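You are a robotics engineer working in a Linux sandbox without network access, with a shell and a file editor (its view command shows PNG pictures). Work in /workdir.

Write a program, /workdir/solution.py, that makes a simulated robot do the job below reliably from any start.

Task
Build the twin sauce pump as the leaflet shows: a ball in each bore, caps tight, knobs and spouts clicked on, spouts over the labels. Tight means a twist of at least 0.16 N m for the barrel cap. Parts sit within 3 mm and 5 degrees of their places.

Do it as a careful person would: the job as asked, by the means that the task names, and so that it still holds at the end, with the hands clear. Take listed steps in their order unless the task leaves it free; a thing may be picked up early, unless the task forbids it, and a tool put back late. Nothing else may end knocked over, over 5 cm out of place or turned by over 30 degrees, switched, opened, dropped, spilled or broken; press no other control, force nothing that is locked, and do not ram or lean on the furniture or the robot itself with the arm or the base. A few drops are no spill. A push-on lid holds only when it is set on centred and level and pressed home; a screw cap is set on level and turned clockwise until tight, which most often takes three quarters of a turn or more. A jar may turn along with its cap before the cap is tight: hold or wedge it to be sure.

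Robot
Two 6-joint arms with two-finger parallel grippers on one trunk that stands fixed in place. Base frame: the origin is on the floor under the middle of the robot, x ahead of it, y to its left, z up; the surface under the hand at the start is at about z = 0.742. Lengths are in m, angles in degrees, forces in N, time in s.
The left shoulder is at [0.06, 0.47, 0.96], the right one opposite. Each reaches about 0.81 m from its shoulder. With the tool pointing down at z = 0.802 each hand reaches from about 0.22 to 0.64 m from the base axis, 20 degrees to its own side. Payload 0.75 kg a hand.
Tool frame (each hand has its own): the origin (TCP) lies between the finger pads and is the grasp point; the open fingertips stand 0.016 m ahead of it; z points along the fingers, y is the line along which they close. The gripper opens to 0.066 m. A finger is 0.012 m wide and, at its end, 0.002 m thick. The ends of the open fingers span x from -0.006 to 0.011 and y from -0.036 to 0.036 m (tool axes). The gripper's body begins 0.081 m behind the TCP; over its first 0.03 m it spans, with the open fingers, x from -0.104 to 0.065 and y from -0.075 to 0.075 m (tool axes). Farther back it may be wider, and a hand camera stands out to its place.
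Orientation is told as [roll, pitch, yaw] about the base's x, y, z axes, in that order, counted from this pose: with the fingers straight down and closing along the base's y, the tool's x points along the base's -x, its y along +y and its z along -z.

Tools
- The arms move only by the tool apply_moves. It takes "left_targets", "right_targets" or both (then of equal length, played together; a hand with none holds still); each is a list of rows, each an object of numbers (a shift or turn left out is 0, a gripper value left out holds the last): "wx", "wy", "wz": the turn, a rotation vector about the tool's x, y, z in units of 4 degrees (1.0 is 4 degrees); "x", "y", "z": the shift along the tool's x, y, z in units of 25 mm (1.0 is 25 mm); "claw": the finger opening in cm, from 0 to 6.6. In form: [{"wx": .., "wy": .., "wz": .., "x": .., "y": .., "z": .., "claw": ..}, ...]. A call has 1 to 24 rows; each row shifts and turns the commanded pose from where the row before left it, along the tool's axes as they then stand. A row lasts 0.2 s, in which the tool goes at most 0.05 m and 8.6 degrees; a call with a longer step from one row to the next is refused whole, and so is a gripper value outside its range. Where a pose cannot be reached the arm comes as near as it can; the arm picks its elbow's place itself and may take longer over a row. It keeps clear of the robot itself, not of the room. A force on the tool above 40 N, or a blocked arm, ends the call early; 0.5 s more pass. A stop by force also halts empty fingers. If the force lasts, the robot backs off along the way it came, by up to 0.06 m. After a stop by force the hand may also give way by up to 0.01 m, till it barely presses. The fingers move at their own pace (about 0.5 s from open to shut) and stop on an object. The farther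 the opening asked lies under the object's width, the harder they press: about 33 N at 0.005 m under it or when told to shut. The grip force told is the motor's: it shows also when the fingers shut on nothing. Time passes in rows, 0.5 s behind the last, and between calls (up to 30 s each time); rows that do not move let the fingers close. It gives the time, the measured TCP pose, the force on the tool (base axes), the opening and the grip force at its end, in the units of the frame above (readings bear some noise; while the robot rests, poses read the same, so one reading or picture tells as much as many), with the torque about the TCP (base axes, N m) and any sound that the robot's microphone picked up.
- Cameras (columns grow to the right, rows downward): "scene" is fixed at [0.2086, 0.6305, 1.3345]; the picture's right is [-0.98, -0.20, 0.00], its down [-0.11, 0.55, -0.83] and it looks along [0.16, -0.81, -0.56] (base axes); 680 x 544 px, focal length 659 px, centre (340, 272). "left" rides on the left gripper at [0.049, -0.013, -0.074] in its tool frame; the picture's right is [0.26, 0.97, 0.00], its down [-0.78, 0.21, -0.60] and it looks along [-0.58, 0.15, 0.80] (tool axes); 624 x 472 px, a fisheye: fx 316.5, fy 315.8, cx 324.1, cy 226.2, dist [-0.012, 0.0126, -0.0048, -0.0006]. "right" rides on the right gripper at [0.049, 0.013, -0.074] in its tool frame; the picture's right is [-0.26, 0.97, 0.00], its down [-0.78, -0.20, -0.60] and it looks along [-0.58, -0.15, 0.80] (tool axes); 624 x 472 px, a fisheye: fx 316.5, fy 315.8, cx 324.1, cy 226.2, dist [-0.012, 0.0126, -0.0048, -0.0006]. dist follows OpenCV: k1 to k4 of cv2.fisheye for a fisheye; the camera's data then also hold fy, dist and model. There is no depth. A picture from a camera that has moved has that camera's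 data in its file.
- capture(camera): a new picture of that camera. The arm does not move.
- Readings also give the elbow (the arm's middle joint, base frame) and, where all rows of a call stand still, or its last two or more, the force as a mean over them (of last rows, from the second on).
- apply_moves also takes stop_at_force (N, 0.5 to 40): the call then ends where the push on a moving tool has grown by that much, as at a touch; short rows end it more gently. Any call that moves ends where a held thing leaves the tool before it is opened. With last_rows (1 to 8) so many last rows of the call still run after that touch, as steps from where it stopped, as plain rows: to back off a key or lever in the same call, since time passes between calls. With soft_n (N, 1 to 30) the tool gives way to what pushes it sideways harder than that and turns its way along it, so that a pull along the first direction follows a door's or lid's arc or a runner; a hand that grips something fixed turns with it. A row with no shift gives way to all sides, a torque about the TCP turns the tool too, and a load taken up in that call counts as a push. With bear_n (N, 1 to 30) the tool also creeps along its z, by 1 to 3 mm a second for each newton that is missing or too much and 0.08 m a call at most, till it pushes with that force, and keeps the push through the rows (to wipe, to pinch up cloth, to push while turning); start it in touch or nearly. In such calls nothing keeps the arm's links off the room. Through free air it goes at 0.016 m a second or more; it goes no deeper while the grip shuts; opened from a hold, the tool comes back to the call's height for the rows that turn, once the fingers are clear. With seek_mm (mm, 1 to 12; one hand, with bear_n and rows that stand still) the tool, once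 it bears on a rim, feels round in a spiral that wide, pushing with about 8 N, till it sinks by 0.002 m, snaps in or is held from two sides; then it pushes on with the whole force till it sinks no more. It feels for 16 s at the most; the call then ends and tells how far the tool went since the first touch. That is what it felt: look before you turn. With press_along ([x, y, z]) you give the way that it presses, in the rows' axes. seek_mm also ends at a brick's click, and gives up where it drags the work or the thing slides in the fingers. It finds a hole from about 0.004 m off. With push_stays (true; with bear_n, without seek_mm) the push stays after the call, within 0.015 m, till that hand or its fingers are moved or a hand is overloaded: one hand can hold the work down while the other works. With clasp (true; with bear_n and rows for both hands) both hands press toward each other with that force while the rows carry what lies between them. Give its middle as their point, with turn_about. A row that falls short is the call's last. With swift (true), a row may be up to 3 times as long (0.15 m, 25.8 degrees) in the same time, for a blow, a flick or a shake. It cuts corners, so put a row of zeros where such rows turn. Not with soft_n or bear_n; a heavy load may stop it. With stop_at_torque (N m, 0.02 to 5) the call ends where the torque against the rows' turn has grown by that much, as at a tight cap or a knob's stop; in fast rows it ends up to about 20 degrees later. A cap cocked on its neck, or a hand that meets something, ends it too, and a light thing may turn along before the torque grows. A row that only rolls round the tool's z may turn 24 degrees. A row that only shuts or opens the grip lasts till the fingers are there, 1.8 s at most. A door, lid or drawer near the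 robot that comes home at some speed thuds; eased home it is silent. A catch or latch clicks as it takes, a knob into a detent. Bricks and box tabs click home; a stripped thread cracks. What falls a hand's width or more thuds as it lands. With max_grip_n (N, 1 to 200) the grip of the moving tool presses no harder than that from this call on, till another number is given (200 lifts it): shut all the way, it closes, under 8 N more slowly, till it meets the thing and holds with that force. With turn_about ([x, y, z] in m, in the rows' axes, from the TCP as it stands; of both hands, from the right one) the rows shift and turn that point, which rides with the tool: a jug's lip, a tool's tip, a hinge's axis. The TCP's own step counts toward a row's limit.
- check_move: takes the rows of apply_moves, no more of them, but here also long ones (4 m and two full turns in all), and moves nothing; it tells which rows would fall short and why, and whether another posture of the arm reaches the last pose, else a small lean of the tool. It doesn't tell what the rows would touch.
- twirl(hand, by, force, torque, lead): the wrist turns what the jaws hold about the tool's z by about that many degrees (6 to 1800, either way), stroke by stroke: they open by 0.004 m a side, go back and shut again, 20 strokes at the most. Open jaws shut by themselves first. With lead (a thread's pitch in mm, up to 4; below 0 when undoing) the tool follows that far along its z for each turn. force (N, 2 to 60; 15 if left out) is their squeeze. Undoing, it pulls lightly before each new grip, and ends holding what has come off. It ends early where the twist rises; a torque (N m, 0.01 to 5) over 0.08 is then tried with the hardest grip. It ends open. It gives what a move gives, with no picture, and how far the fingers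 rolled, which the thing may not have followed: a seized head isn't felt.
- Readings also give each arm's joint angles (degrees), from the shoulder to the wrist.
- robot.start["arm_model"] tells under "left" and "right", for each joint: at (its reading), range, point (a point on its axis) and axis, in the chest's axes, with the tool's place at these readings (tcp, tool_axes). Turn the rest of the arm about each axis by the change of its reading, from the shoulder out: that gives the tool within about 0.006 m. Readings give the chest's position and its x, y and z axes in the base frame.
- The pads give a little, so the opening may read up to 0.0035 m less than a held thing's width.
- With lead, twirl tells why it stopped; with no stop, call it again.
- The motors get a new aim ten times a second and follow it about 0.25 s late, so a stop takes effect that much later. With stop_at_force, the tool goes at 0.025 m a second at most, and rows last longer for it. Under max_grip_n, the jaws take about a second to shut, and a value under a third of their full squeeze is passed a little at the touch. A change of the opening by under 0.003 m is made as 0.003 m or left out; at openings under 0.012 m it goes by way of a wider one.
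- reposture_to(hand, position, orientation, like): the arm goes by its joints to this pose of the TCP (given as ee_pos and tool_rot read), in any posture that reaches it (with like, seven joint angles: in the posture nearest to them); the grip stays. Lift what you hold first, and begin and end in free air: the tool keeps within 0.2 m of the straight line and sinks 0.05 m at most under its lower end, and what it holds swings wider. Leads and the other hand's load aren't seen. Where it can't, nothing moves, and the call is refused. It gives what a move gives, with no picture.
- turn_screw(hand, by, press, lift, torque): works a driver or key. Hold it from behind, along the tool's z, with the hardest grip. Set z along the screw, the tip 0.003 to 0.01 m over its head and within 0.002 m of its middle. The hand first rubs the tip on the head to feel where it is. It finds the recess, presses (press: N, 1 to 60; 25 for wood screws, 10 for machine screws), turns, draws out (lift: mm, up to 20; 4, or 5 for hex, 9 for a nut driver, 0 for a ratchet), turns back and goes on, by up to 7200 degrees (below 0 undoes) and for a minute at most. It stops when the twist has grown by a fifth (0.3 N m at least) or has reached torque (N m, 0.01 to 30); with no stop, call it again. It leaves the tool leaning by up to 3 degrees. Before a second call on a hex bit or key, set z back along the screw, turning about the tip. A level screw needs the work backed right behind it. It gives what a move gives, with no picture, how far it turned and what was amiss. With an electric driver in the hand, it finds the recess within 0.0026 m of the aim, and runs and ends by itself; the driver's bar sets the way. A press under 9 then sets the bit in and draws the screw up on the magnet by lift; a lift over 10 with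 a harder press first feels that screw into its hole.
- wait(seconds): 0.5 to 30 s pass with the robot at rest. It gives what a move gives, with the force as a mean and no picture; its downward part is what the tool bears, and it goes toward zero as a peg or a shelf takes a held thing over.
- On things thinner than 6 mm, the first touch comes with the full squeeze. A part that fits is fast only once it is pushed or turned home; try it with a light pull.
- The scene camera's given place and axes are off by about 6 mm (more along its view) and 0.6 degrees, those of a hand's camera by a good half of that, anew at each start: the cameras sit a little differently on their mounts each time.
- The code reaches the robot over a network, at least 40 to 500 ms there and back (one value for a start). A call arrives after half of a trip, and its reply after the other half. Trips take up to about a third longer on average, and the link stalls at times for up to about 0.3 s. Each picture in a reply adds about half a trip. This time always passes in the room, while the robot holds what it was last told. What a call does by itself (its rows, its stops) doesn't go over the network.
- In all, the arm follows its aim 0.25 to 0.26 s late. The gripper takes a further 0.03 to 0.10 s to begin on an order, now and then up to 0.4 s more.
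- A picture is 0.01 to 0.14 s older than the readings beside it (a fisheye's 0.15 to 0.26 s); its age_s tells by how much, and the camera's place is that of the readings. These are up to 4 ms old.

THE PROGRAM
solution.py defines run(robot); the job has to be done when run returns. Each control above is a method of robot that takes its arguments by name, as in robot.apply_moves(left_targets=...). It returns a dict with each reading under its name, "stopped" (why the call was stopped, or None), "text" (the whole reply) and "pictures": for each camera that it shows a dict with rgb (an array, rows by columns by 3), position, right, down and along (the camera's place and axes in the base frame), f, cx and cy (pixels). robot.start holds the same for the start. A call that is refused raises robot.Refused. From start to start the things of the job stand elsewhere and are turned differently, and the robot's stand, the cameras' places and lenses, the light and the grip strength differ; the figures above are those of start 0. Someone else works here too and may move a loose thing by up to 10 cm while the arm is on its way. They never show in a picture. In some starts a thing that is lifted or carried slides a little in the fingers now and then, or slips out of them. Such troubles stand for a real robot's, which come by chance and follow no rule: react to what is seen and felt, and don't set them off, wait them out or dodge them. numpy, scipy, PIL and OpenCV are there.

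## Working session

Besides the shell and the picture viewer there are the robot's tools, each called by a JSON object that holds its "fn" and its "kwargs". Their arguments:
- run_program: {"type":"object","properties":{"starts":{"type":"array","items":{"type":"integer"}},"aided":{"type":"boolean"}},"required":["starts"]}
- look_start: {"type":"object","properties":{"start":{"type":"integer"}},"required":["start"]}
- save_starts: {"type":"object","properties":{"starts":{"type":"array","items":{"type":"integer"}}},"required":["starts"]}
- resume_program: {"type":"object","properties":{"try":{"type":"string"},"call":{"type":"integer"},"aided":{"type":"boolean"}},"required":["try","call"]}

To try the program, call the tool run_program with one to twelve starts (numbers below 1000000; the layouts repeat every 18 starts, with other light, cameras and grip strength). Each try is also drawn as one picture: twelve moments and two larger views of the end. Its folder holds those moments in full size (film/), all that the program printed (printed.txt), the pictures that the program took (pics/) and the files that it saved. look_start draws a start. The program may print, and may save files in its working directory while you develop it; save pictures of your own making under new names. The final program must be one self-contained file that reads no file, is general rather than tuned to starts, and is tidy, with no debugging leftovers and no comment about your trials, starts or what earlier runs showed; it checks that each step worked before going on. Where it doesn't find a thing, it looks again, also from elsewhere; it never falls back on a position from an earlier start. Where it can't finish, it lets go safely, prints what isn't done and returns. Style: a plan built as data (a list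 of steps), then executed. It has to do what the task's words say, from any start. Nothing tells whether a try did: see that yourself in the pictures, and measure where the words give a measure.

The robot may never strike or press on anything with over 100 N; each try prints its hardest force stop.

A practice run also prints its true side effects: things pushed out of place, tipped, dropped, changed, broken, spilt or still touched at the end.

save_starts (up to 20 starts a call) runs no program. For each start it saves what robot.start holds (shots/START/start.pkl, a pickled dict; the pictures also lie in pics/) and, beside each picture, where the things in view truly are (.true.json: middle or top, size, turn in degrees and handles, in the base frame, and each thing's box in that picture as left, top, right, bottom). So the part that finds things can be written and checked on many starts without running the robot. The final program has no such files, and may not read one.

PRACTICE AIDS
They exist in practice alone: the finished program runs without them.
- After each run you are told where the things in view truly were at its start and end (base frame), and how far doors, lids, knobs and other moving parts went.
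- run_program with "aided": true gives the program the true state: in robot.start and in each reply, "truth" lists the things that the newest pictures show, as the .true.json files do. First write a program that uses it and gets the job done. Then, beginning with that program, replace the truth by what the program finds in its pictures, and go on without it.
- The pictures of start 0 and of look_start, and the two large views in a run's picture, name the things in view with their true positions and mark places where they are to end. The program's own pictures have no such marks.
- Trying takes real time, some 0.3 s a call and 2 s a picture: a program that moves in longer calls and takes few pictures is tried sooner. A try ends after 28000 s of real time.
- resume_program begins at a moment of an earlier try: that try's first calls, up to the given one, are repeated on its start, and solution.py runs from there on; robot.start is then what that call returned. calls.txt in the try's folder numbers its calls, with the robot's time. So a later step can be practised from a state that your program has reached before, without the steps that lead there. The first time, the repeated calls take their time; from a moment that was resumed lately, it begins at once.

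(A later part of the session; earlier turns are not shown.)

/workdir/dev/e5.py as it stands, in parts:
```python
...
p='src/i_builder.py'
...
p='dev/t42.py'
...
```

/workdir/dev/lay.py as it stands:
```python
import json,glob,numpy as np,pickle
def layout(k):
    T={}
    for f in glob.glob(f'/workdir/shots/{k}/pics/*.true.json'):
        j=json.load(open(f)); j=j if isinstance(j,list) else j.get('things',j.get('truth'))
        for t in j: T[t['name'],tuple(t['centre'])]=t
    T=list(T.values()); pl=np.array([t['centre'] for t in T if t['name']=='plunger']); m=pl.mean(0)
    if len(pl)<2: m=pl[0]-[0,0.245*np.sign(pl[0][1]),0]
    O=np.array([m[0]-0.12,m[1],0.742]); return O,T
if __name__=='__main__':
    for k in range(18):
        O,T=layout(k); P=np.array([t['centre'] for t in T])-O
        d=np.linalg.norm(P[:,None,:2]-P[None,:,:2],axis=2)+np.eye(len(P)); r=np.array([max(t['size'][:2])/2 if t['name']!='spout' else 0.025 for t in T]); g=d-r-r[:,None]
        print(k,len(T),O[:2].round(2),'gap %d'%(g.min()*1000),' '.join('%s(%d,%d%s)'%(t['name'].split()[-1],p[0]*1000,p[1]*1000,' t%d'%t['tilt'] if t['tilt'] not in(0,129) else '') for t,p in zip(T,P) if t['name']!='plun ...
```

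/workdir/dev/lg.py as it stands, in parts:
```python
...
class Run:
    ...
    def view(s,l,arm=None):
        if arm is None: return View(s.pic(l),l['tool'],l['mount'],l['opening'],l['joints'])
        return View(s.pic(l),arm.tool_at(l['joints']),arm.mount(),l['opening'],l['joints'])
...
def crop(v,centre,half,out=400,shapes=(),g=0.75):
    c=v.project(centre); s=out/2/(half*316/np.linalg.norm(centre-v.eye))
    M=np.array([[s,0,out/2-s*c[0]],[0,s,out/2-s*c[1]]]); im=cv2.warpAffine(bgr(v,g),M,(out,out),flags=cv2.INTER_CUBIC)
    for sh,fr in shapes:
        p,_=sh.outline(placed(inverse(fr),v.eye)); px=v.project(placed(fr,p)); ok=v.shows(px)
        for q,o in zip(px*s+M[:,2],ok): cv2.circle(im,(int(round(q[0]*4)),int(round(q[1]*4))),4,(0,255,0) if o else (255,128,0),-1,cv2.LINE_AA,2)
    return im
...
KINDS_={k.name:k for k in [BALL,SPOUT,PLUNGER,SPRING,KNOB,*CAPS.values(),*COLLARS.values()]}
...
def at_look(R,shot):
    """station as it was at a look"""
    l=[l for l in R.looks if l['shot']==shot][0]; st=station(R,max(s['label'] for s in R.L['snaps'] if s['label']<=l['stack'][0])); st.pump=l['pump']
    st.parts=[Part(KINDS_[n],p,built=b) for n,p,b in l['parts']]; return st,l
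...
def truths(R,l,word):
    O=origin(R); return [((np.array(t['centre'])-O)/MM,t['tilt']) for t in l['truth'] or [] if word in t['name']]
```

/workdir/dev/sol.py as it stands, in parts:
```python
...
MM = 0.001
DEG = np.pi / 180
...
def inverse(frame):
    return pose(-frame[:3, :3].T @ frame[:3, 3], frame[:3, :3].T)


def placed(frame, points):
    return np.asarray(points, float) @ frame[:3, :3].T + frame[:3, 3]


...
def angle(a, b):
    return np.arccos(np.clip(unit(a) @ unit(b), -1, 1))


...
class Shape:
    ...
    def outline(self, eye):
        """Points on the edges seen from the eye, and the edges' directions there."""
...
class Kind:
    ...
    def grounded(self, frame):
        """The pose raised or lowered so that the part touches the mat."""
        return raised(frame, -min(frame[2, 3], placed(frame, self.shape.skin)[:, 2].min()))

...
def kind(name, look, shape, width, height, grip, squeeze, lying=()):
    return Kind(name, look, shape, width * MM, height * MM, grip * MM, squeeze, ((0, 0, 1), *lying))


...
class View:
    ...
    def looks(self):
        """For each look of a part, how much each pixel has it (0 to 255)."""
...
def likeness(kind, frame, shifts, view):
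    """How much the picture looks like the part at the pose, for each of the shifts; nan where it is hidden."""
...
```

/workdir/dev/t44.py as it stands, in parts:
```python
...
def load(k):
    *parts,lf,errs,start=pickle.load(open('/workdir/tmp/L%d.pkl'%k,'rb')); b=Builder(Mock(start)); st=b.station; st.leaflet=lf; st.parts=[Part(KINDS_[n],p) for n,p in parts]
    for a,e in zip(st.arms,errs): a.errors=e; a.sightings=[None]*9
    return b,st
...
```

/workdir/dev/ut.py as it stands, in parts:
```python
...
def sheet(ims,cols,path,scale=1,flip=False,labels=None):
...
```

View /workdir/tmp/a.png

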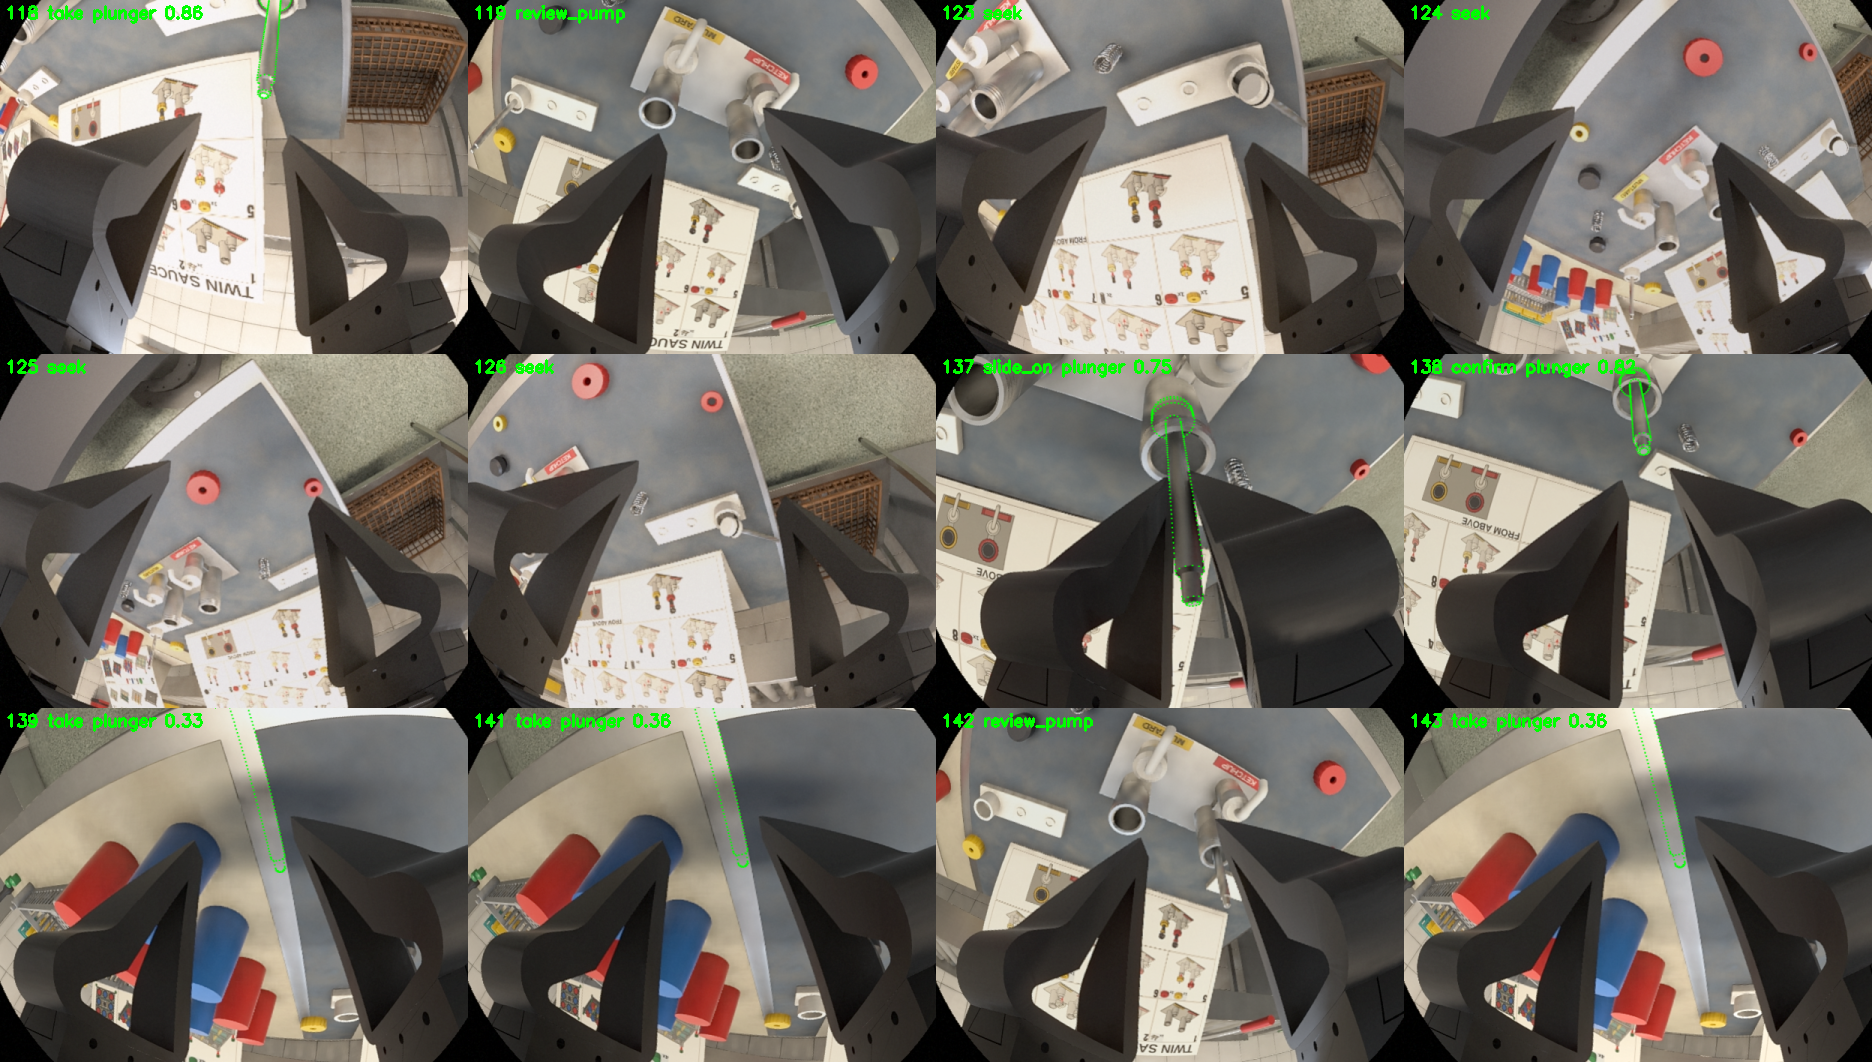

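```bash
cd /workdir/dev
cat > b1.py <<'EOF'
# close looks: share and likeness of true parts
from lg import *
import sys,sol
out=[]
_fs=sol.fit_shape
for d in sorted(sum([glob.glob('/workdir/runs/%s*/log.pkl'%r) for r in sys.argv[2:]],[])):
    name=d.split('/')[-2]; R=Run(name+'/')
    for l in R.looks:
        F=[f for f in R.L['fits'] if f['shot']==l['shot'] and f['name']!='pump']
        if not F or not (l['stack'][-1]=='take' or l['stack'][-2:]==('seek','peer')): continue
        word=F[0]['name']; f=F[-1] if angle(F[-1]['pose'][:3,2],Z)<2*DEG else max(F,key=lambda f:f['match'])
        st,_=at_look(R,l['shot']); part=min([p for p in st.parts if word in p.kind.name and not p.built],key=lambda p:np.linalg.norm(p.middle-placed(f['pose'],p.kind.shape.middle))); k=part.kind
        v=R.view(l); mid=placed(f['pose'],k.shape.middle)/MM
        T=truths(R,l,word); err,tilt=min([(np.linalg.norm((p-mid)[:2]),t) for p,t in T],default=(99,0))
        share=f['match']*min(1,f['count']/(0.5*len(k.shape.outline(placed(inverse(f['pose']),v.eye))[0])))
        like=likeness(k,f['pose'],np.zeros((1,3)),v)[0]
        out.append(dict(run=name,shot=l['shot'],word=word,err=err,tilt=tilt,ftilt=angle(f['pose'][:3,2],Z)/DEG,share=share,like=like,gap=(f['pose']-k.grounded(f['pose']))[2,3]/MM,how=l['stack'][-1]))
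pickle.dump(out,open('../tmp/b1_%s.pkl'%sys.argv[1],'wb'))
EOF
(python3 b1.py a 039 & python3 b1.py b 042; wait); python3 - <<'EOF'
import pickle,numpy as np
np.set_printoptions(precision=2,suppress=True,linewidth=200)
O=sum([pickle.load(open('../tmp/b1_%s.pkl'%k,'rb')) for k in 'ab'],[])
for w in sorted({o['word'] for o in O}):
    P=[o for o in O if o['word']==w and o['err']<(25 if w=='spout' else 8)]; N=[o for o in O if o['word']==w and o not in P]
    q=lambda k:np.nanquantile([o[k] for o in P],[0,.03,.1,.5,1])
    print(w,len(P),'share',q('share'),'like',q('like'),'nan',sum(np.isnan(o['like']) for o in P),'gap',q('gap'),'err',q('err')[-2:])
    print('    neg',[(o['run'][4:],o['shot'],round(o['err']),round(float(o['share']),2),round(float(o['like']),2),round(o['gap'])) for o in N])
    if w=='spring': print('    lying',[(round(float(o['share']),2),round(float(o['like']),2),round(o['err'],1),round(o['ftilt'])) for o in P if o['tilt']>30])
EOF
```

```text
cap 49 share [0.66 0.67 0.71 0.83 0.96] like [0.87 0.91 0.95 1.03 1.1 ] nan 0 gap [-2.11 -1.44 -0.97 -0.33  0.75] err [0.5 1.9]
    neg [('start18', 68, 84, 0.02, nan, -1), ('start34', 69, 59, 0.03, 0.0, 0), ('start200', 78, 91, 0.03, 0.0, 0), ('start207', 124, 99, 0.81, 1.05, -2), ('start207', 125, 99, 0.79, 1.05, 0), ('start207', 137, 99, 0.2, 0.0, 0), ('start207', 142, 99, 0.84, 1.01, -1), ('start207', 143, 99, 0.83, 0.99, -1)]
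collar 36 share [0.45 0.56 0.7  0.78 0.87] like [0.71 0.8  0.89 0.99 1.07] nan 0 gap [-0.84 -0.79 -0.54  0.03  1.19] err [0.63 1.57]
    neg []
knob 39 share [0.4  0.46 0.76 0.87 0.97] like [0.49 0.58 0.64 0.73 0.89] nan 0 gap [-2.54 -1.77 -0.76 -0.12  0.49] err [0.63 1.46]
    neg [('start214', 142, 253, 0.55, 0.67, -1), ('start214', 143, 284, 0.4, 0.62, -1), ('start216', 142, 288, 0.58, 0.33, 1), ('start216', 143, 51, 0.02, 0.09, 0), ('start216', 153, 394, 0.17, 0.44, -1), ('start216', 158, 314, 0.39, 0.5, 0), ('start216', 159, 326, 0.45, 0.56, 0), ('start216', 160, 240, 0.22, 0.51, 0), ('start216', 166, 375, 0.58, 0.51, 0)]
plunger 36 share [0.51 0.52 0.6  0.74 0.87] like [0.29 0.31 0.46 0.61 0.76] nan 7 gap [11.14 11.18 11.52 12.25 13.05] err [0.73 1.33]
    neg [('start205', 134, 187, 0.32, 0.33, -5), ('start205', 139, 186, 0.33, nan, -6), ('start205', 141, 185, 0.36, nan, -7), ('start205', 143, 185, 0.36, nan, -8), ('start205', 145, 170, 0.38, nan, -2), ('start205', 146, 167, 0.39, 0.3, -4), ('start205', 147, 161, 0.36, 0.28, 0), ('start205', 148, 161, 0.39, nan, 0), ('start205', 150, 180, 0.09, 0.0, 0), ('start205', 151, 167, 0.39, 0.28, -2), ('start205', 152, 155, 0.35, 0.33, 1), ('start205', 153, 151, 0.38, 0.28, -6), ('start205', 154, 170, 0.39, nan, -2), ('start205', 155, 166, 0.42, 0.28, 0), ('start205', 156, 158, 0.37, 0.26, 0), ('start205', 157, 159, 0.36, nan, 0), ('start205', 159, 158, 0.39, nan, 0)]
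spout 160 share [0.26 0.39 0.72 0.87 0.99] like [0.32 0.48 0.68 0.87 1.02] nan 6 gap [-2.5  -1.62 -1.19  0.02  1.5 ] err [ 0.62 24.11]
    neg [('start20', 55, 111, 0.08, 0.0, 0), ('start205', 107, 107, 0.12, 0.0, 0)]
spring 51 share [0.37 0.48 0.51 0.7  0.9 ] like [0.43 0.6  0.76 0.86 0.98] nan 0 gap [-2.35 -1.67 -1.45 -0.58  1.99] err [0.83 5.69]
    neg [('start207', 197, 229, 0.33, 0.2, -2), ('start207', 209, 319, 0.47, 0.12, 0)]
    lying [(0.69, 0.92, np.float64(0.7), 93), (0.6, 0.9, np.float64(0.8), 93), (0.37, 0.82, np.float64(1.4), 89), (0.48, 0.83, np.float64(1.4), 85)]
```

```bash
cd /workdir/dev; python3 - <<'EOF'
import pickle,numpy as np
O=sum([pickle.load(open('../tmp/b1_%s.pkl'%k,'rb')) for k in 'ab'],[])
for o in O:
    if o['err']<(25 if o['word']=='spout' else 8) and (o['share']<0.62 and o['word']not in('spring','plunger') or o['like']<0.55 or o['word']=='spring' and o['err']>2): print(o['run'],o['shot'],o['word'],o['how'],'err %.1f share %.2f like %.2f tilt %d/%d'%(o['err'],o['share'],o['like'],o['tilt'],o['ftilt']))
EOF
```

```text
039_start20 69 plunger take err 1.3 share 0.58 like 0.52 tilt 0/0
039_start20 93 spring take err 3.0 share 0.49 like 0.93 tilt 0/2
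039_start22 59 plunger take err 0.6 share 0.69 like 0.48 tilt 0/0
039_start22 95 collar take err 0.3 share 0.56 like 1.03 tilt 6/0
039_start23 61 plunger take err 0.7 share 0.63 like 0.50 tilt 0/0
039_start28 66 plunger take err 1.0 share 0.78 like 0.46 tilt 0/0
039_start28 99 spring take err 2.7 share 0.54 like 0.66 tilt 0/0
039_start34 114 knob take err 0.3 share 0.75 like 0.49 tilt 0/0
039_start35 43 spout take err 13.8 share 0.26 like 0.38 tilt 129/1
039_start35 58 plunger take err 0.7 share 0.72 like 0.29 tilt 0/0
042_start200 43 spout take err 10.6 share 0.33 like 0.52 tilt 129/1
042_start200 74 plunger take err 1.3 share 0.70 like 0.50 tilt 0/0
042_start205 74 spout take err 20.5 share 0.35 like 0.53 tilt 91/1
042_start205 81 spout take err 0.2 share 0.89 like 0.48 tilt 129/129
042_start205 135 plunger take err 0.8 share 0.74 like 0.46 tilt 0/0
042_start207 87 spout peer err 18.5 share 0.40 like 0.32 tilt 129/1
042_start207 94 spout peer err 14.7 share 0.44 like 0.48 tilt 99/1
042_start207 95 spout take err 24.1 share 0.31 like 0.49 tilt 99/0
042_start207 106 plunger take err 1.0 share 0.78 like 0.32 tilt 0/0
042_start210 60 spout take err 15.6 share 0.32 like 0.47 tilt 91/0
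042_start210 142 collar take err 1.2 share 0.45 like 0.95 tilt 9/0
042_start210 150 knob take err 1.5 share 0.40 like 0.67 tilt 9/0
042_start210 157 knob take err 0.7 share 0.55 like 0.78 tilt 8/0
042_start210 158 knob take err 0.8 share 0.45 like 0.73 tilt 8/0
042_start214 109 spring take err 2.8 share 0.48 like 0.77 tilt 0/0
042_start214 116 spring take err 5.1 share 0.56 like 0.54 tilt 0/0
042_start214 117 spring take err 5.7 share 0.53 like 0.43 tilt 0/0
```

```bash
cd /workdir/dev; cat > v6.py <<'EOF'
# crops with the last fit, and a look map
from lg import *
import sys
ims=[];lab=[]
for a in sys.argv[3:]:
    n,s=a.split(':'); R=Run(n+'/'); l=[l for l in R.looks if l['shot']==int(s)][0]; v=R.view(l)
    F=[f for f in R.L['fits'] if f['shot']==l['shot'] and f['name']!='pump']; f=F[-1]; k=[q for k,q in KINDS_.items() if k.split()[-1]==f['name']][0]
    c=placed(f['pose'],k.shape.middle); ims.append(crop(v,c,float(sys.argv[2])*MM,int(sys.argv[1]),[(k.shape,f['pose'])])); lab.append(a[4:])
    v.rgb=np.dstack([v.looks[k.look]]*3); ims.append(crop(v,c,float(sys.argv[2])*MM,int(sys.argv[1]),[(k.shape,F[0]['guess'])],g=1)); lab.append('guess')
ut.sheet(ims,min(len(ims),1800//int(sys.argv[1])),'/workdir/tmp/a.png',labels=lab)
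EOF
python3 v6.py 300 35 042_start214:116 042_start214:117 042_start214:109 039_start20:93 039_start28:99 042_start207:163 042_start207:177 042_start216:106 042_start207:170
```

```text
(no output)
```

View /workdir/tmp/a.png

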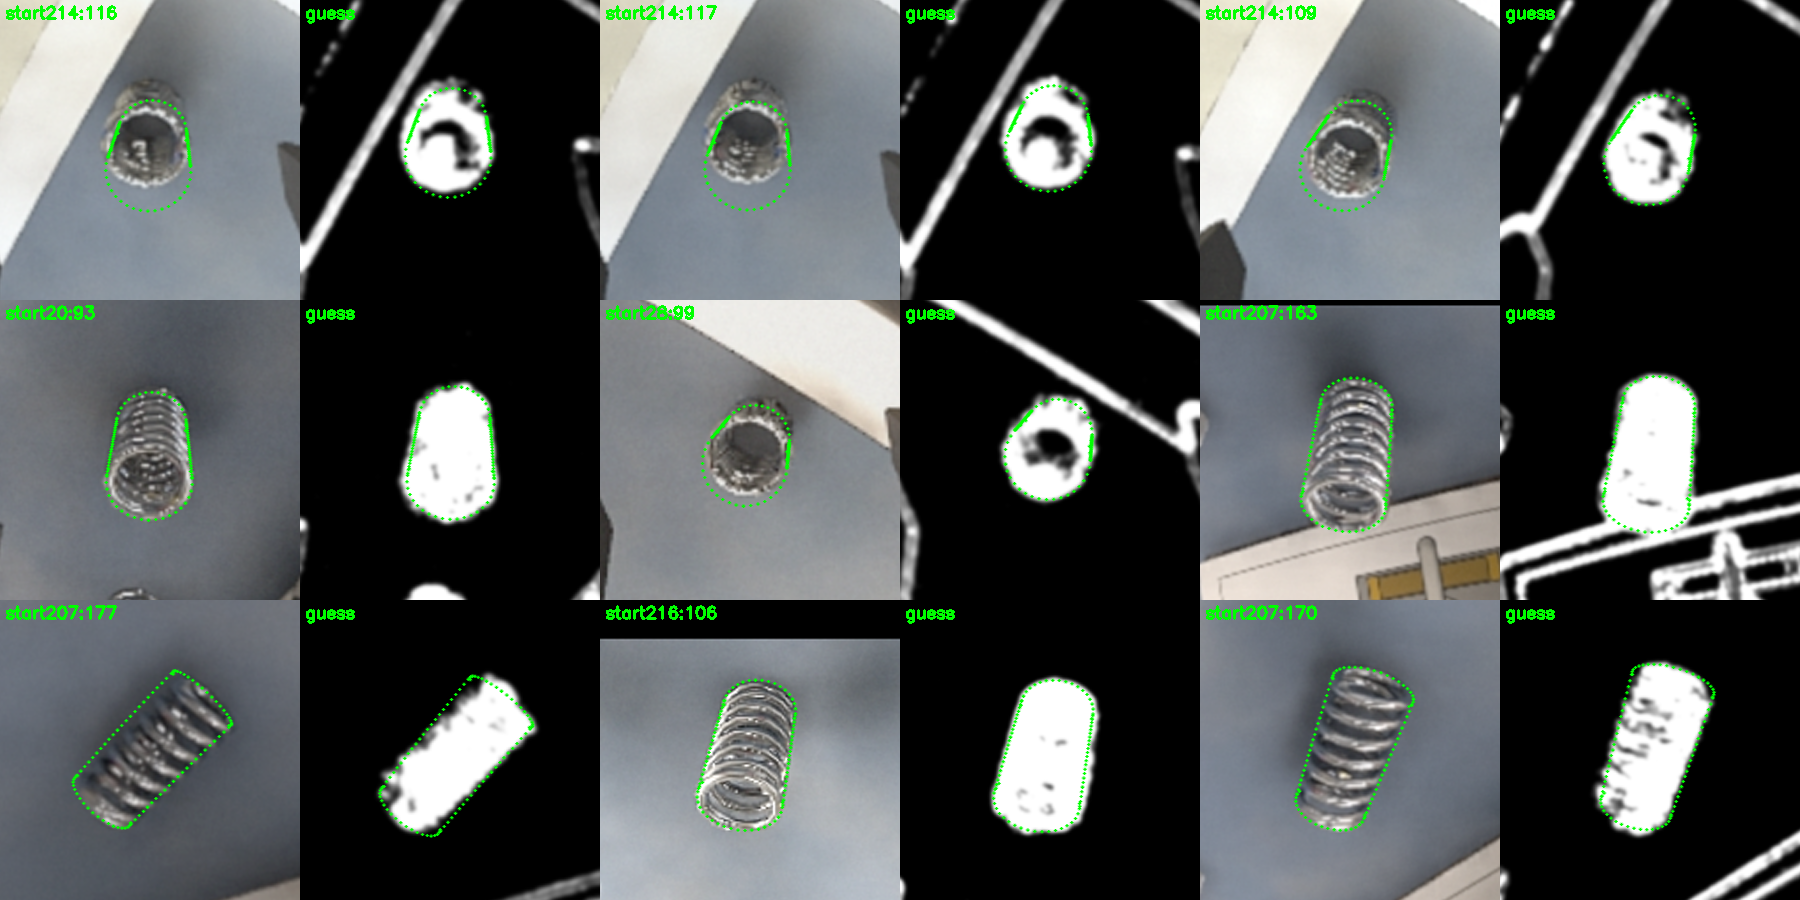

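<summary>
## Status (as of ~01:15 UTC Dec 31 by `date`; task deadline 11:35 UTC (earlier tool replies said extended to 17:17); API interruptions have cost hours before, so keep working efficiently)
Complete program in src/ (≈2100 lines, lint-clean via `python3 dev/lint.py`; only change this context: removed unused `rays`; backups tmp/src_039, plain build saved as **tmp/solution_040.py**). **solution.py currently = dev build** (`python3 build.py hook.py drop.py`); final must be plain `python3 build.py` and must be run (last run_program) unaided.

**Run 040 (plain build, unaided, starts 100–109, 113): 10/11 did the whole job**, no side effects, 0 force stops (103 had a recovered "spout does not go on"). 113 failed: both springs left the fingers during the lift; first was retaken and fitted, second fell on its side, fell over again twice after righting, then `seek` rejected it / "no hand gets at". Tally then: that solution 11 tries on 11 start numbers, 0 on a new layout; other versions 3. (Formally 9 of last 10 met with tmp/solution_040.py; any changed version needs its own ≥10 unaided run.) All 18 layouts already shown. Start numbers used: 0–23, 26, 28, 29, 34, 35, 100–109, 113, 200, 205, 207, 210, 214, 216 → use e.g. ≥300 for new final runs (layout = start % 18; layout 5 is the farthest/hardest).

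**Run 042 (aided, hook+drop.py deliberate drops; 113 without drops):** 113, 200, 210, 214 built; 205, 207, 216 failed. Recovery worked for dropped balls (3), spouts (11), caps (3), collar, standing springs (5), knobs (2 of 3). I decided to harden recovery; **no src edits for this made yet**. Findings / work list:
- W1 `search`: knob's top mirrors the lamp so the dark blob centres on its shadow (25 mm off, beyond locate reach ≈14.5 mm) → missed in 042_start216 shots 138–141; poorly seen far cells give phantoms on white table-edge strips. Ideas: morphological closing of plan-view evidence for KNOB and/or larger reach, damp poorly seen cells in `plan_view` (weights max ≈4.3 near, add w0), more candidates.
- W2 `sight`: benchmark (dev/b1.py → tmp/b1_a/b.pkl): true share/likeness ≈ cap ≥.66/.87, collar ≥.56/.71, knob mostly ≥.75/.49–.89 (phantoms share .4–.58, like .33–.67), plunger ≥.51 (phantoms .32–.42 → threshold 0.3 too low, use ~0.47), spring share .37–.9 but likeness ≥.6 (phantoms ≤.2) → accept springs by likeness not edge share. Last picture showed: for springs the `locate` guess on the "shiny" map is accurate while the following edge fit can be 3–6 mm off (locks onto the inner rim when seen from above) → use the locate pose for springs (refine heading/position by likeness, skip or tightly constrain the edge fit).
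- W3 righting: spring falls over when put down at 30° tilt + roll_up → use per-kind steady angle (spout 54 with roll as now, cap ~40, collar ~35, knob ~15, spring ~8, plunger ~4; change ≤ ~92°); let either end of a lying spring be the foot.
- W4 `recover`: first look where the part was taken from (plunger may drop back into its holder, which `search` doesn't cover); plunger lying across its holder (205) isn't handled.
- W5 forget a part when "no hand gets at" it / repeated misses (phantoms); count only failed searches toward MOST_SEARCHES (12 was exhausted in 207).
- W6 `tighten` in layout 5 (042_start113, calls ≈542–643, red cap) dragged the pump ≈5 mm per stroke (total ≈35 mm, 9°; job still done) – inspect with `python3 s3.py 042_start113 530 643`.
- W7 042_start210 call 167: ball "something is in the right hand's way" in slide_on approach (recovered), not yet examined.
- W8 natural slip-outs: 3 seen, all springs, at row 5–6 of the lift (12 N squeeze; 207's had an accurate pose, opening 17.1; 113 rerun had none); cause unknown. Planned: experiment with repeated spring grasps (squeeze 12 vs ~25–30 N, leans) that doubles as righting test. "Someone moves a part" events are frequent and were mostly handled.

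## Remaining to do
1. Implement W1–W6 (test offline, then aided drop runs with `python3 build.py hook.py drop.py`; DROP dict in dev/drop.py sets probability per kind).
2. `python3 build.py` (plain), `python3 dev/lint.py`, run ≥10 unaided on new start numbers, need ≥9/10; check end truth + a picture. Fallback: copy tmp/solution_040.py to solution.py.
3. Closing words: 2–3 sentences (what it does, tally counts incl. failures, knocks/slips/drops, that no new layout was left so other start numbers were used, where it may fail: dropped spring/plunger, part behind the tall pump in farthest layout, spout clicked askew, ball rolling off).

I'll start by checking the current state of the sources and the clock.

```bash
cd /workdir && ls && wc -l src/*.py && cat build.py
```

```text
build.py
dev
pics
runs
shots
solution.py
src
start0
tmp
   101 src/a_geometry.py
   111 src/b_shapes.py
    94 src/c_models.py
   223 src/d_vision.py
   103 src/d_z_search.py
   273 src/e_arm.py
    84 src/f_room.py
   222 src/g_grips.py
   294 src/h_station.py
   532 src/i_builder.py
    62 src/j_plan.py
  2099 total
import sys,glob,pickle,base64,zlib
parts=[open(f).read() for f in sorted(glob.glob('/workdir/src/*.py'))]
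open('/workdir/dev/sol.py','w').write(''.join(parts))
extra=[]
for a in sys.argv[1:]:
    if '@' in a:
        run,label=a.split('@'); L=pickle.load(open(glob.glob(f'/workdir/runs/{run}*/log.pkl')[0],'rb'))
        d=[s for s in L['snaps'] if str(s['label'])==label][-1]; print('resume',glob.glob(f'/workdir/runs/{run}*')[0].split('/')[-1],'call',d['call'])
        extra.append('SNAP=%r\n'%base64.b64encode(zlib.compress(pickle.dumps(d))).decode())
    elif '#' in a:
        extra.append('SNAP=%r\n'%base64.b64encode(zlib.compress(open('/workdir/tmp/%s_%s.snap'%tuple(a.split('#')),'rb').read())).decode())
    else: extra.append(open('/workdir/dev/'+a).read())
open('/workdir/solution.py','w').write(''.join(parts+extra))
```

```bash
cd /workdir && cat src/a_geometry.py src/b_shapes.py src/c_models.py
```

```text
"""Builds the twin sauce pump with two soft arms and their hand cameras.

All work is planned in the station frame: its origin lies on the mat under the middle of the pump's
plate, x points from the labels to the barrels and y to the ketchup side. Each arm is calibrated
against the pump by its own camera. Lengths are in m, angles in radians unless they are named.
"""
from contextlib import suppress
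from dataclasses import dataclass, replace
from functools import cached_property, lru_cache

import cv2
import numpy as np
from scipy.optimize import least_squares
from scipy.spatial.transform import Rotation

MM = 0.001
DEG = np.pi / 180
X, Y, Z = np.eye(3)


class Trouble(Exception):
    """A step did not go as planned."""


# ---------------------------------------------------------------------------------------------
# Poses (4 x 4 matrices)
# ---------------------------------------------------------------------------------------------

def unit(v):
    return v / (np.linalg.norm(v, axis=-1, keepdims=True) + 1e-12)


def turn(vector):
    """The rotation matrix of a rotation vector."""
    return cv2.Rodrigues(np.asarray(vector, float))[0]


def pose(place=(0, 0, 0), axes=np.eye(3)):
    frame = np.eye(4)
    frame[:3, :3], frame[:3, 3] = axes, place
    return frame


def spun(vector):
    return pose(axes=turn(vector))


def inverse(frame):
    return pose(-frame[:3, :3].T @ frame[:3, 3], frame[:3, :3].T)


def placed(frame, points):
    return np.asarray(points, float) @ frame[:3, :3].T + frame[:3, 3]


def nudge(step):
    """The pose of a shift and a rotation vector."""
    return pose(step[:3], turn(step[3:]))


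def between(start, end):
    """The step for which start @ nudge(step) is end."""
    change = inverse(start) @ end
    return np.r_[change[:3, 3], Rotation.from_matrix(change[:3, :3]).as_rotvec()]


def raised(frame, height):
    return pose(height * Z) @ frame


def swivelled(frame, point, by):
    """The pose turned about the vertical through one of its points."""
    return pose(placed(frame, point), turn(by * Z) @ frame[:3, :3]) @ pose(-point)


def angle(a, b):
    return np.arccos(np.clip(unit(a) @ unit(b), -1, 1))


def yaw(frame):
    return np.arctan2(frame[1, 0], frame[0, 0])


def wrapped(angles):
    return (angles + np.pi) % (2 * np.pi) - np.pi


def aligning(a, b):
    """The smallest rotation that takes direction a to direction b."""
    return turn(unit(np.cross(a, b)) * angle(a, b))


def levelled(frame, point=np.zeros(3)):
    """The pose turned upright about one of its points."""
    return pose(placed(frame, point), aligning(frame[:3, 2], Z) @ frame[:3, :3]) @ pose(-point)


def pointing(place, heading, lean=0.0, roll=0.0):
    """A tool pose: fingers down, leaning toward the heading, rolled about their own length."""
    return pose(place, turn(heading * Z) @ turn((np.pi - lean) * Y) @ turn(roll * Z))


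# ---------------------------------------------------------------------------------------------
# Shapes
# ---------------------------------------------------------------------------------------------

def along(a, b, spacing):
    count = max(2, int(np.linalg.norm(b - a) / spacing))
    shares = (np.arange(count) + 0.5) / count
    return a + shares[:, None] * (b - a), np.tile(unit(b - a), (count, 1))


def around(centre, axis, radius, spacing):
    u = unit(np.cross(axis, X if abs(axis[0]) < 0.9 else Y))
    v = np.cross(axis, u)
    angles = np.linspace(0, 2 * np.pi, max(12, int(2 * np.pi * radius / spacing)), endpoint=False)
    cos, sin = np.cos(angles)[:, None], np.sin(angles)[:, None]
    return centre + radius * (cos * u + sin * v), cos * v - sin * u


class Shape:
    """The edges and solids of a thing in its own frame, given in mm.

    rings: level circles (x, y, z, radius); lines: pairs of ends; tubes: solid cylinders (end, end,
    radius); cores: cylinders that hide what is behind them but show no edge. Of a ragged thing
    only the silhouette counts.
    """

    def __init__(self, rings=(), lines=(), tubes=(), cores=(), spacing=2.0, ragged=False):
        self.spacing, self.ragged = spacing * MM, ragged
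        self.edges = [around(np.array(ring[:3]) * MM, Z, ring[3] * MM, self.spacing) for ring in rings]
        self.edges += [along(np.array(a) * MM, np.array(b) * MM, self.spacing) for a, b in lines]
        self.tubes = [(np.array(a) * MM, np.array(b) * MM, r * MM) for a, b, r in tubes]
        self.solids = self.tubes + [(np.array(a) * MM, np.array(b) * MM, r * MM) for a, b, r in cores]
        self.skin = np.vstack([around(centre, unit(b - a), radius, 8 * MM)[0] for a, b, radius in self.solids
                               for centre in np.linspace(a, b, int(np.linalg.norm(b - a) / 0.015) + 2)])
        self.middle = (self.skin.min(0) + self.skin.max(0)) / 2
        self.span = np.linalg.norm(self.skin - self.middle, axis=1).max()

    def outline(self, eye):
        """Points on the edges seen from the eye, and the edges' directions there."""
        edges = list(self.edges)
        for a, b, radius in self.tubes:
            axis = unit(b - a)
            offset = eye - a - axis * ((eye - a) @ axis)
            cos = radius / np.linalg.norm(offset)
            if cos < 0.95:
                for side in (-1, 1):
                    out = cos * unit(offset) + side * np.sqrt(1 - cos ** 2) * np.cross(axis, unit(offset))
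                    edges.append(along(a + radius * out, b + radius * out, self.spacing))
        points, tangents = (np.vstack(column) for column in zip(*edges))
        seen = ~self.hides(2 * points - eye if self.ragged else points, eye, -0.5 * MM)
        return points[seen], tangents[seen]

    def patches(self, eye):
        """Points that are seen on the thing, and points that are seen just beside it."""
        sight = unit(self.middle - eye)
        u = unit(np.cross(sight, [0.6, 0.8, 0]))
        ticks = np.linspace(-1, 1, 19) * (self.span + 5 * MM)
        points = self.middle + (ticks[:, None, None] * u + ticks[:, None] * np.cross(sight, u)).reshape(-1, 3)
        behind = eye + 2 * (points - eye)
        on, fringe, near = (self.hides(behind, eye, margin * MM) for margin in (-0.5, 1, 5))
        return points[on], points[near & ~fringe]

    def posts(self, frame):
        """Upright cylinders (x, y, radius, top) that cover the thing."""
        posts = []
        for a, b, radius in self.solids:
            a, b = placed(frame, [a, b])
            slant = np.hypot(*(b - a)[:2])
            rise = radius * slant / np.linalg.norm(b - a)
            centres = np.linspace(a, b, int(slant / radius) + 2) if slant > 2 * MM else [max(a, b, key=lambda c: c[2])]
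            posts += [(*centre[:2], radius, centre[2] + rise) for centre in centres]
        return posts

    def gap(self, points):
        """About how near these points come to the thing."""
        gaps = []
        for a, b, radius in self.solids:
            offsets, axis = points - (a + b) / 2, unit(b - a)
            heights = offsets @ axis
            sideways = np.linalg.norm(offsets - heights[:, None] * axis, axis=1) - radius
            gaps.append(np.maximum(sideways, np.abs(heights) - np.linalg.norm(b - a) / 2).min())
        return min(gaps)

    def hides(self, points, eye, margin):
        """Which of the points lie behind a solid that is grown by the margin."""
        hidden = np.zeros(len(points), bool)
        sight = eye - points
        for a, b, radius in self.solids:
            axis, length = unit(b - a), np.linalg.norm(b - a)
            height, climb = (points - a) @ axis, sight @ axis + 1e-12
            start, run = points - a - height[:, None] * axis, sight - climb[:, None] * axis
            square, mixed = (run ** 2).sum(1) + 1e-12, (start * run).sum(1)
            root = mixed ** 2 - square * ((start ** 2).sum(1) - (radius + margin) ** 2)
            half = np.sqrt(np.maximum(root, 0))
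            low, high = (-margin - height) / climb, (length + margin - height) / climb
            enter = np.maximum(np.maximum((-mixed - half) / square, np.minimum(low, high)), 0)
            leave = np.minimum(np.minimum((-mixed + half) / square, np.maximum(low, high)), 1)
            hidden |= (root > 0) & (leave > enter)
        return hidden


def post(bottom, top, radius, x=0, y=0):
    return (x, y, bottom), (x, y, top), radius


def rectangle(x0, x1, y0, y1, z):
    corners = [(x0, y0, z), (x1, y0, z), (x1, y1, z), (x0, y1, z)]
    return list(zip(corners, corners[1:] + corners[:1]))


TABLE_HEIGHT = 0.742
PLATE_TOP = 5.0
BARREL_X, OUTLET_X, SIDE_Y = 25.0, -21.1, 50.0
BARREL_TOP, OUTLET_TOP = 85.4, 49.2
LABEL = (-54.8, -40.0, 15.9, 84.1, 5.7)
LEAFLET_FOOT, LEAFLET_LEAN, LEAFLET_WIDTH, LEAFLET_TOP = 0.187, 30 * DEG, 0.42, 0.262


def pump_shape():
    rings, tubes, cores = [], [], []
    lines = rectangle(-54.6, 54.6, -89.4, 89.4, PLATE_TOP)
    for side in (-1, 1):
        y = side * SIDE_Y
        lines += rectangle(*LABEL[:2], side * LABEL[2], side * LABEL[3], LABEL[4])
        rings += [(BARREL_X, y, z, r) for z, r in ((PLATE_TOP, 17.8), (BARREL_TOP, 17.3), (BARREL_TOP - 1.7, 12.8))]
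        rings += [(OUTLET_X, y, z, r) for z, r in ((PLATE_TOP, 15.4), (OUTLET_TOP - 0.5, 12), (OUTLET_TOP - 0.9, 8.3))]
        tubes += [post(PLATE_TOP, BARREL_TOP - 1.5, 17.8, BARREL_X, y), post(PLATE_TOP, 34, 15.4, OUTLET_X, y),
                  post(37, OUTLET_TOP - 1, 12, OUTLET_X, y)]
        cores.append(post(33, 38, 12, OUTLET_X, y))
    return Shape(rings, lines, tubes, cores=cores, spacing=3.5)


PUMP = pump_shape()


@dataclass(frozen=True, eq=False)
class Kind:
    """A kind of part. Its frame has the origin under its middle and z up, as it is built in."""
    name: str
    look: str           # what tells it from the table: red, yellow, light, dark or shiny
    shape: Shape
    width: float        # between the jaws
    height: float
    grip: float         # where the pads hold it, above its foot
    squeeze: float      # N
    ups: tuple          # the directions in its frame that may point up where it lies

    def grounded(self, frame):
        """The pose raised or lowered so that the part touches the mat."""
        return raised(frame, -min(frame[2, 3], placed(frame, self.shape.skin)[:, 2].min()))

    @cached_property
    def rests(self):
        """The poses in which it may lie, with its middle over the origin; the first one is upright."""
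        poses = []
        for up in self.ups:
            axes = turn(np.pi * X) if up[2] == -1 else aligning(np.array(up, float), Z)
            rest = self.grounded(pose(axes=axes) @ pose(-self.shape.middle))
            alike = self is not SPOUT and not any(up[:2])
            poses += [spun(heading * Z) @ rest for heading in ([0] if alike else np.arange(0, 360, 15) * DEG)]
        return poses


def kind(name, look, shape, width, height, grip, squeeze, lying=()):
    return Kind(name, look, shape, width * MM, height * MM, grip * MM, squeeze, ((0, 0, 1), *lying))


CAP_SHAPE = Shape([(0, 0, 17, 21.8), (0, 0, 0, 22.9), (0, 0, 17, 5.5)], tubes=[post(0, 14, 22.9)], cores=[post(14, 17, 21.8)])
COLLAR_SHAPE = Shape([(0, 0, 11.5, 12.3), (0, 0, 0.3, 12.3), (0, 0, 12, 5.2)], tubes=[post(0, 11.8, 12.3)], spacing=1.5)
KNOB_SHAPE = Shape([(0, 0, 25, 12.95), (0, 0, 20.9, 16.85), (0, 0, 9.5, 16.85)], tubes=[post(9.5, 20.9, 16.85)],
                   cores=[post(20.9, 25, 12.95), post(0, 9.5, 9)])
SPOUT_SHAPE = Shape([(0, 0, 0, 16), (0, 0, 0, 12.7), (0, 0, 19.1, 16)],
                    tubes=[post(0, 19.1, 16), ((-3, 0, 33.5), (-33, 0, 37.3), 4.5), ((-36.9, 0, 35.1), (-41.3, 0, 27), 4.5)],
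                    cores=[post(19.1, 23, 11), post(23, 33, 4.5), ((-33, 0, 37.3), (-36.9, 0, 35.1), 4.5)])
SPRING_SHAPE = Shape([(0, 0, 0.5, 8.8), (0, 0, 35.3, 8.8)], tubes=[post(0.5, 35.3, 8.8)], spacing=1.5, ragged=True)
PLUNGER_SHAPE = Shape([(0, 0, z, r) for z, r in ((8, 12.4), (11.2, 12.4), (18, 12.4), (18, 4.4), (111.8, 4.35), (120.8, 3), (122, 2))],
                      tubes=[post(2, 18, 12.4), post(18, 111.8, 4.35), post(113, 120.8, 3)], cores=[post(0, 2, 11)])

# Of a ball, only the side that mirrors the room stands out; the rest mirrors the mat.
BALL = kind("ball", "shiny", Shape([(0, 0, 10.3, 5.8)], cores=[post(6.8, 13.8, 5.8)]), 14, 14, 7.5, 15)
SPOUT = kind("spout", "light", SPOUT_SHAPE, 32, 43, 13, 200,
             [(x, side * y, z) for x, y, z in ((-0.1, 0.77, -0.63), (0.24, 0.96, -0.09)) for side in (-1, 1)])
PLUNGER = kind("plunger", "light", PLUNGER_SHAPE, 8.7, 122, 78, 200, [(1, 0, -0.09)])
CAPS = {colour: kind(f"{colour} cap", colour, CAP_SHAPE, 46, 17, 8, 200, [X, -Z]) for colour in ("red", "yellow")}
SPRING = kind("spring", "shiny", SPRING_SHAPE, 18, 36, 22, 12, [X])
COLLARS = {colour: kind(f"{colour} collar", colour, COLLAR_SHAPE, 24.6, 12, 6.5, 20, [X]) for colour in ("red", "yellow")}
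KNOB = kind("knob", "dark", KNOB_SHAPE, 33.7, 25, 14, 200, [(0.77, 0, 0.64), X, -Z])

# The finger on the tool's +y side with the jaws shut: edges that its camera sees sharply, and the
# corners of its tip, shank and root.
FINGER_EDGES = [((5.5, -0.05, 15.65), (-0.5, -0.05, 15.6)), ((-2.3, 0.16, 13.5), (-24.1, 6.24, -46.9)),
                ((0.05, 2.39, -7.2), (-15.8, 6.81, -51.1)), ((8.6, 2.44, 14.1), (15.8, 18.83, -22.3))]
FINGER_TIP = [(-1.6, 0, 15.6), (8.3, 0, 15.6), (-1.6, 1.8, 15.6), (8.3, 1.8, 15.6)]
FINGER_SHANK = [(-17.8, 4.5, -29.5), (19, 4.5, -29.5), (-17.8, 18, -29.5), (17.2, 22.1, -29.5)]
FINGER_ROOT = [(-27, 7, -55), (29, 7, -55), (-27, 27, -55), (29, 28, -55), (25, 27, -40), (25, 5.5, -40),
               (-25, 7, -81), (24, 7, -81), (-25, 28, -81), (24, 28, -81)]
PAD = np.array([3.3, 0, 15.6]) * MM
HOLD = PAD - 3.5 * MM * Z
WIDEST = 66 * MM


def finger(points, opening, side):
    return (np.array(points) * MM + opening / 2 * Y) * [1, side, 1]
```

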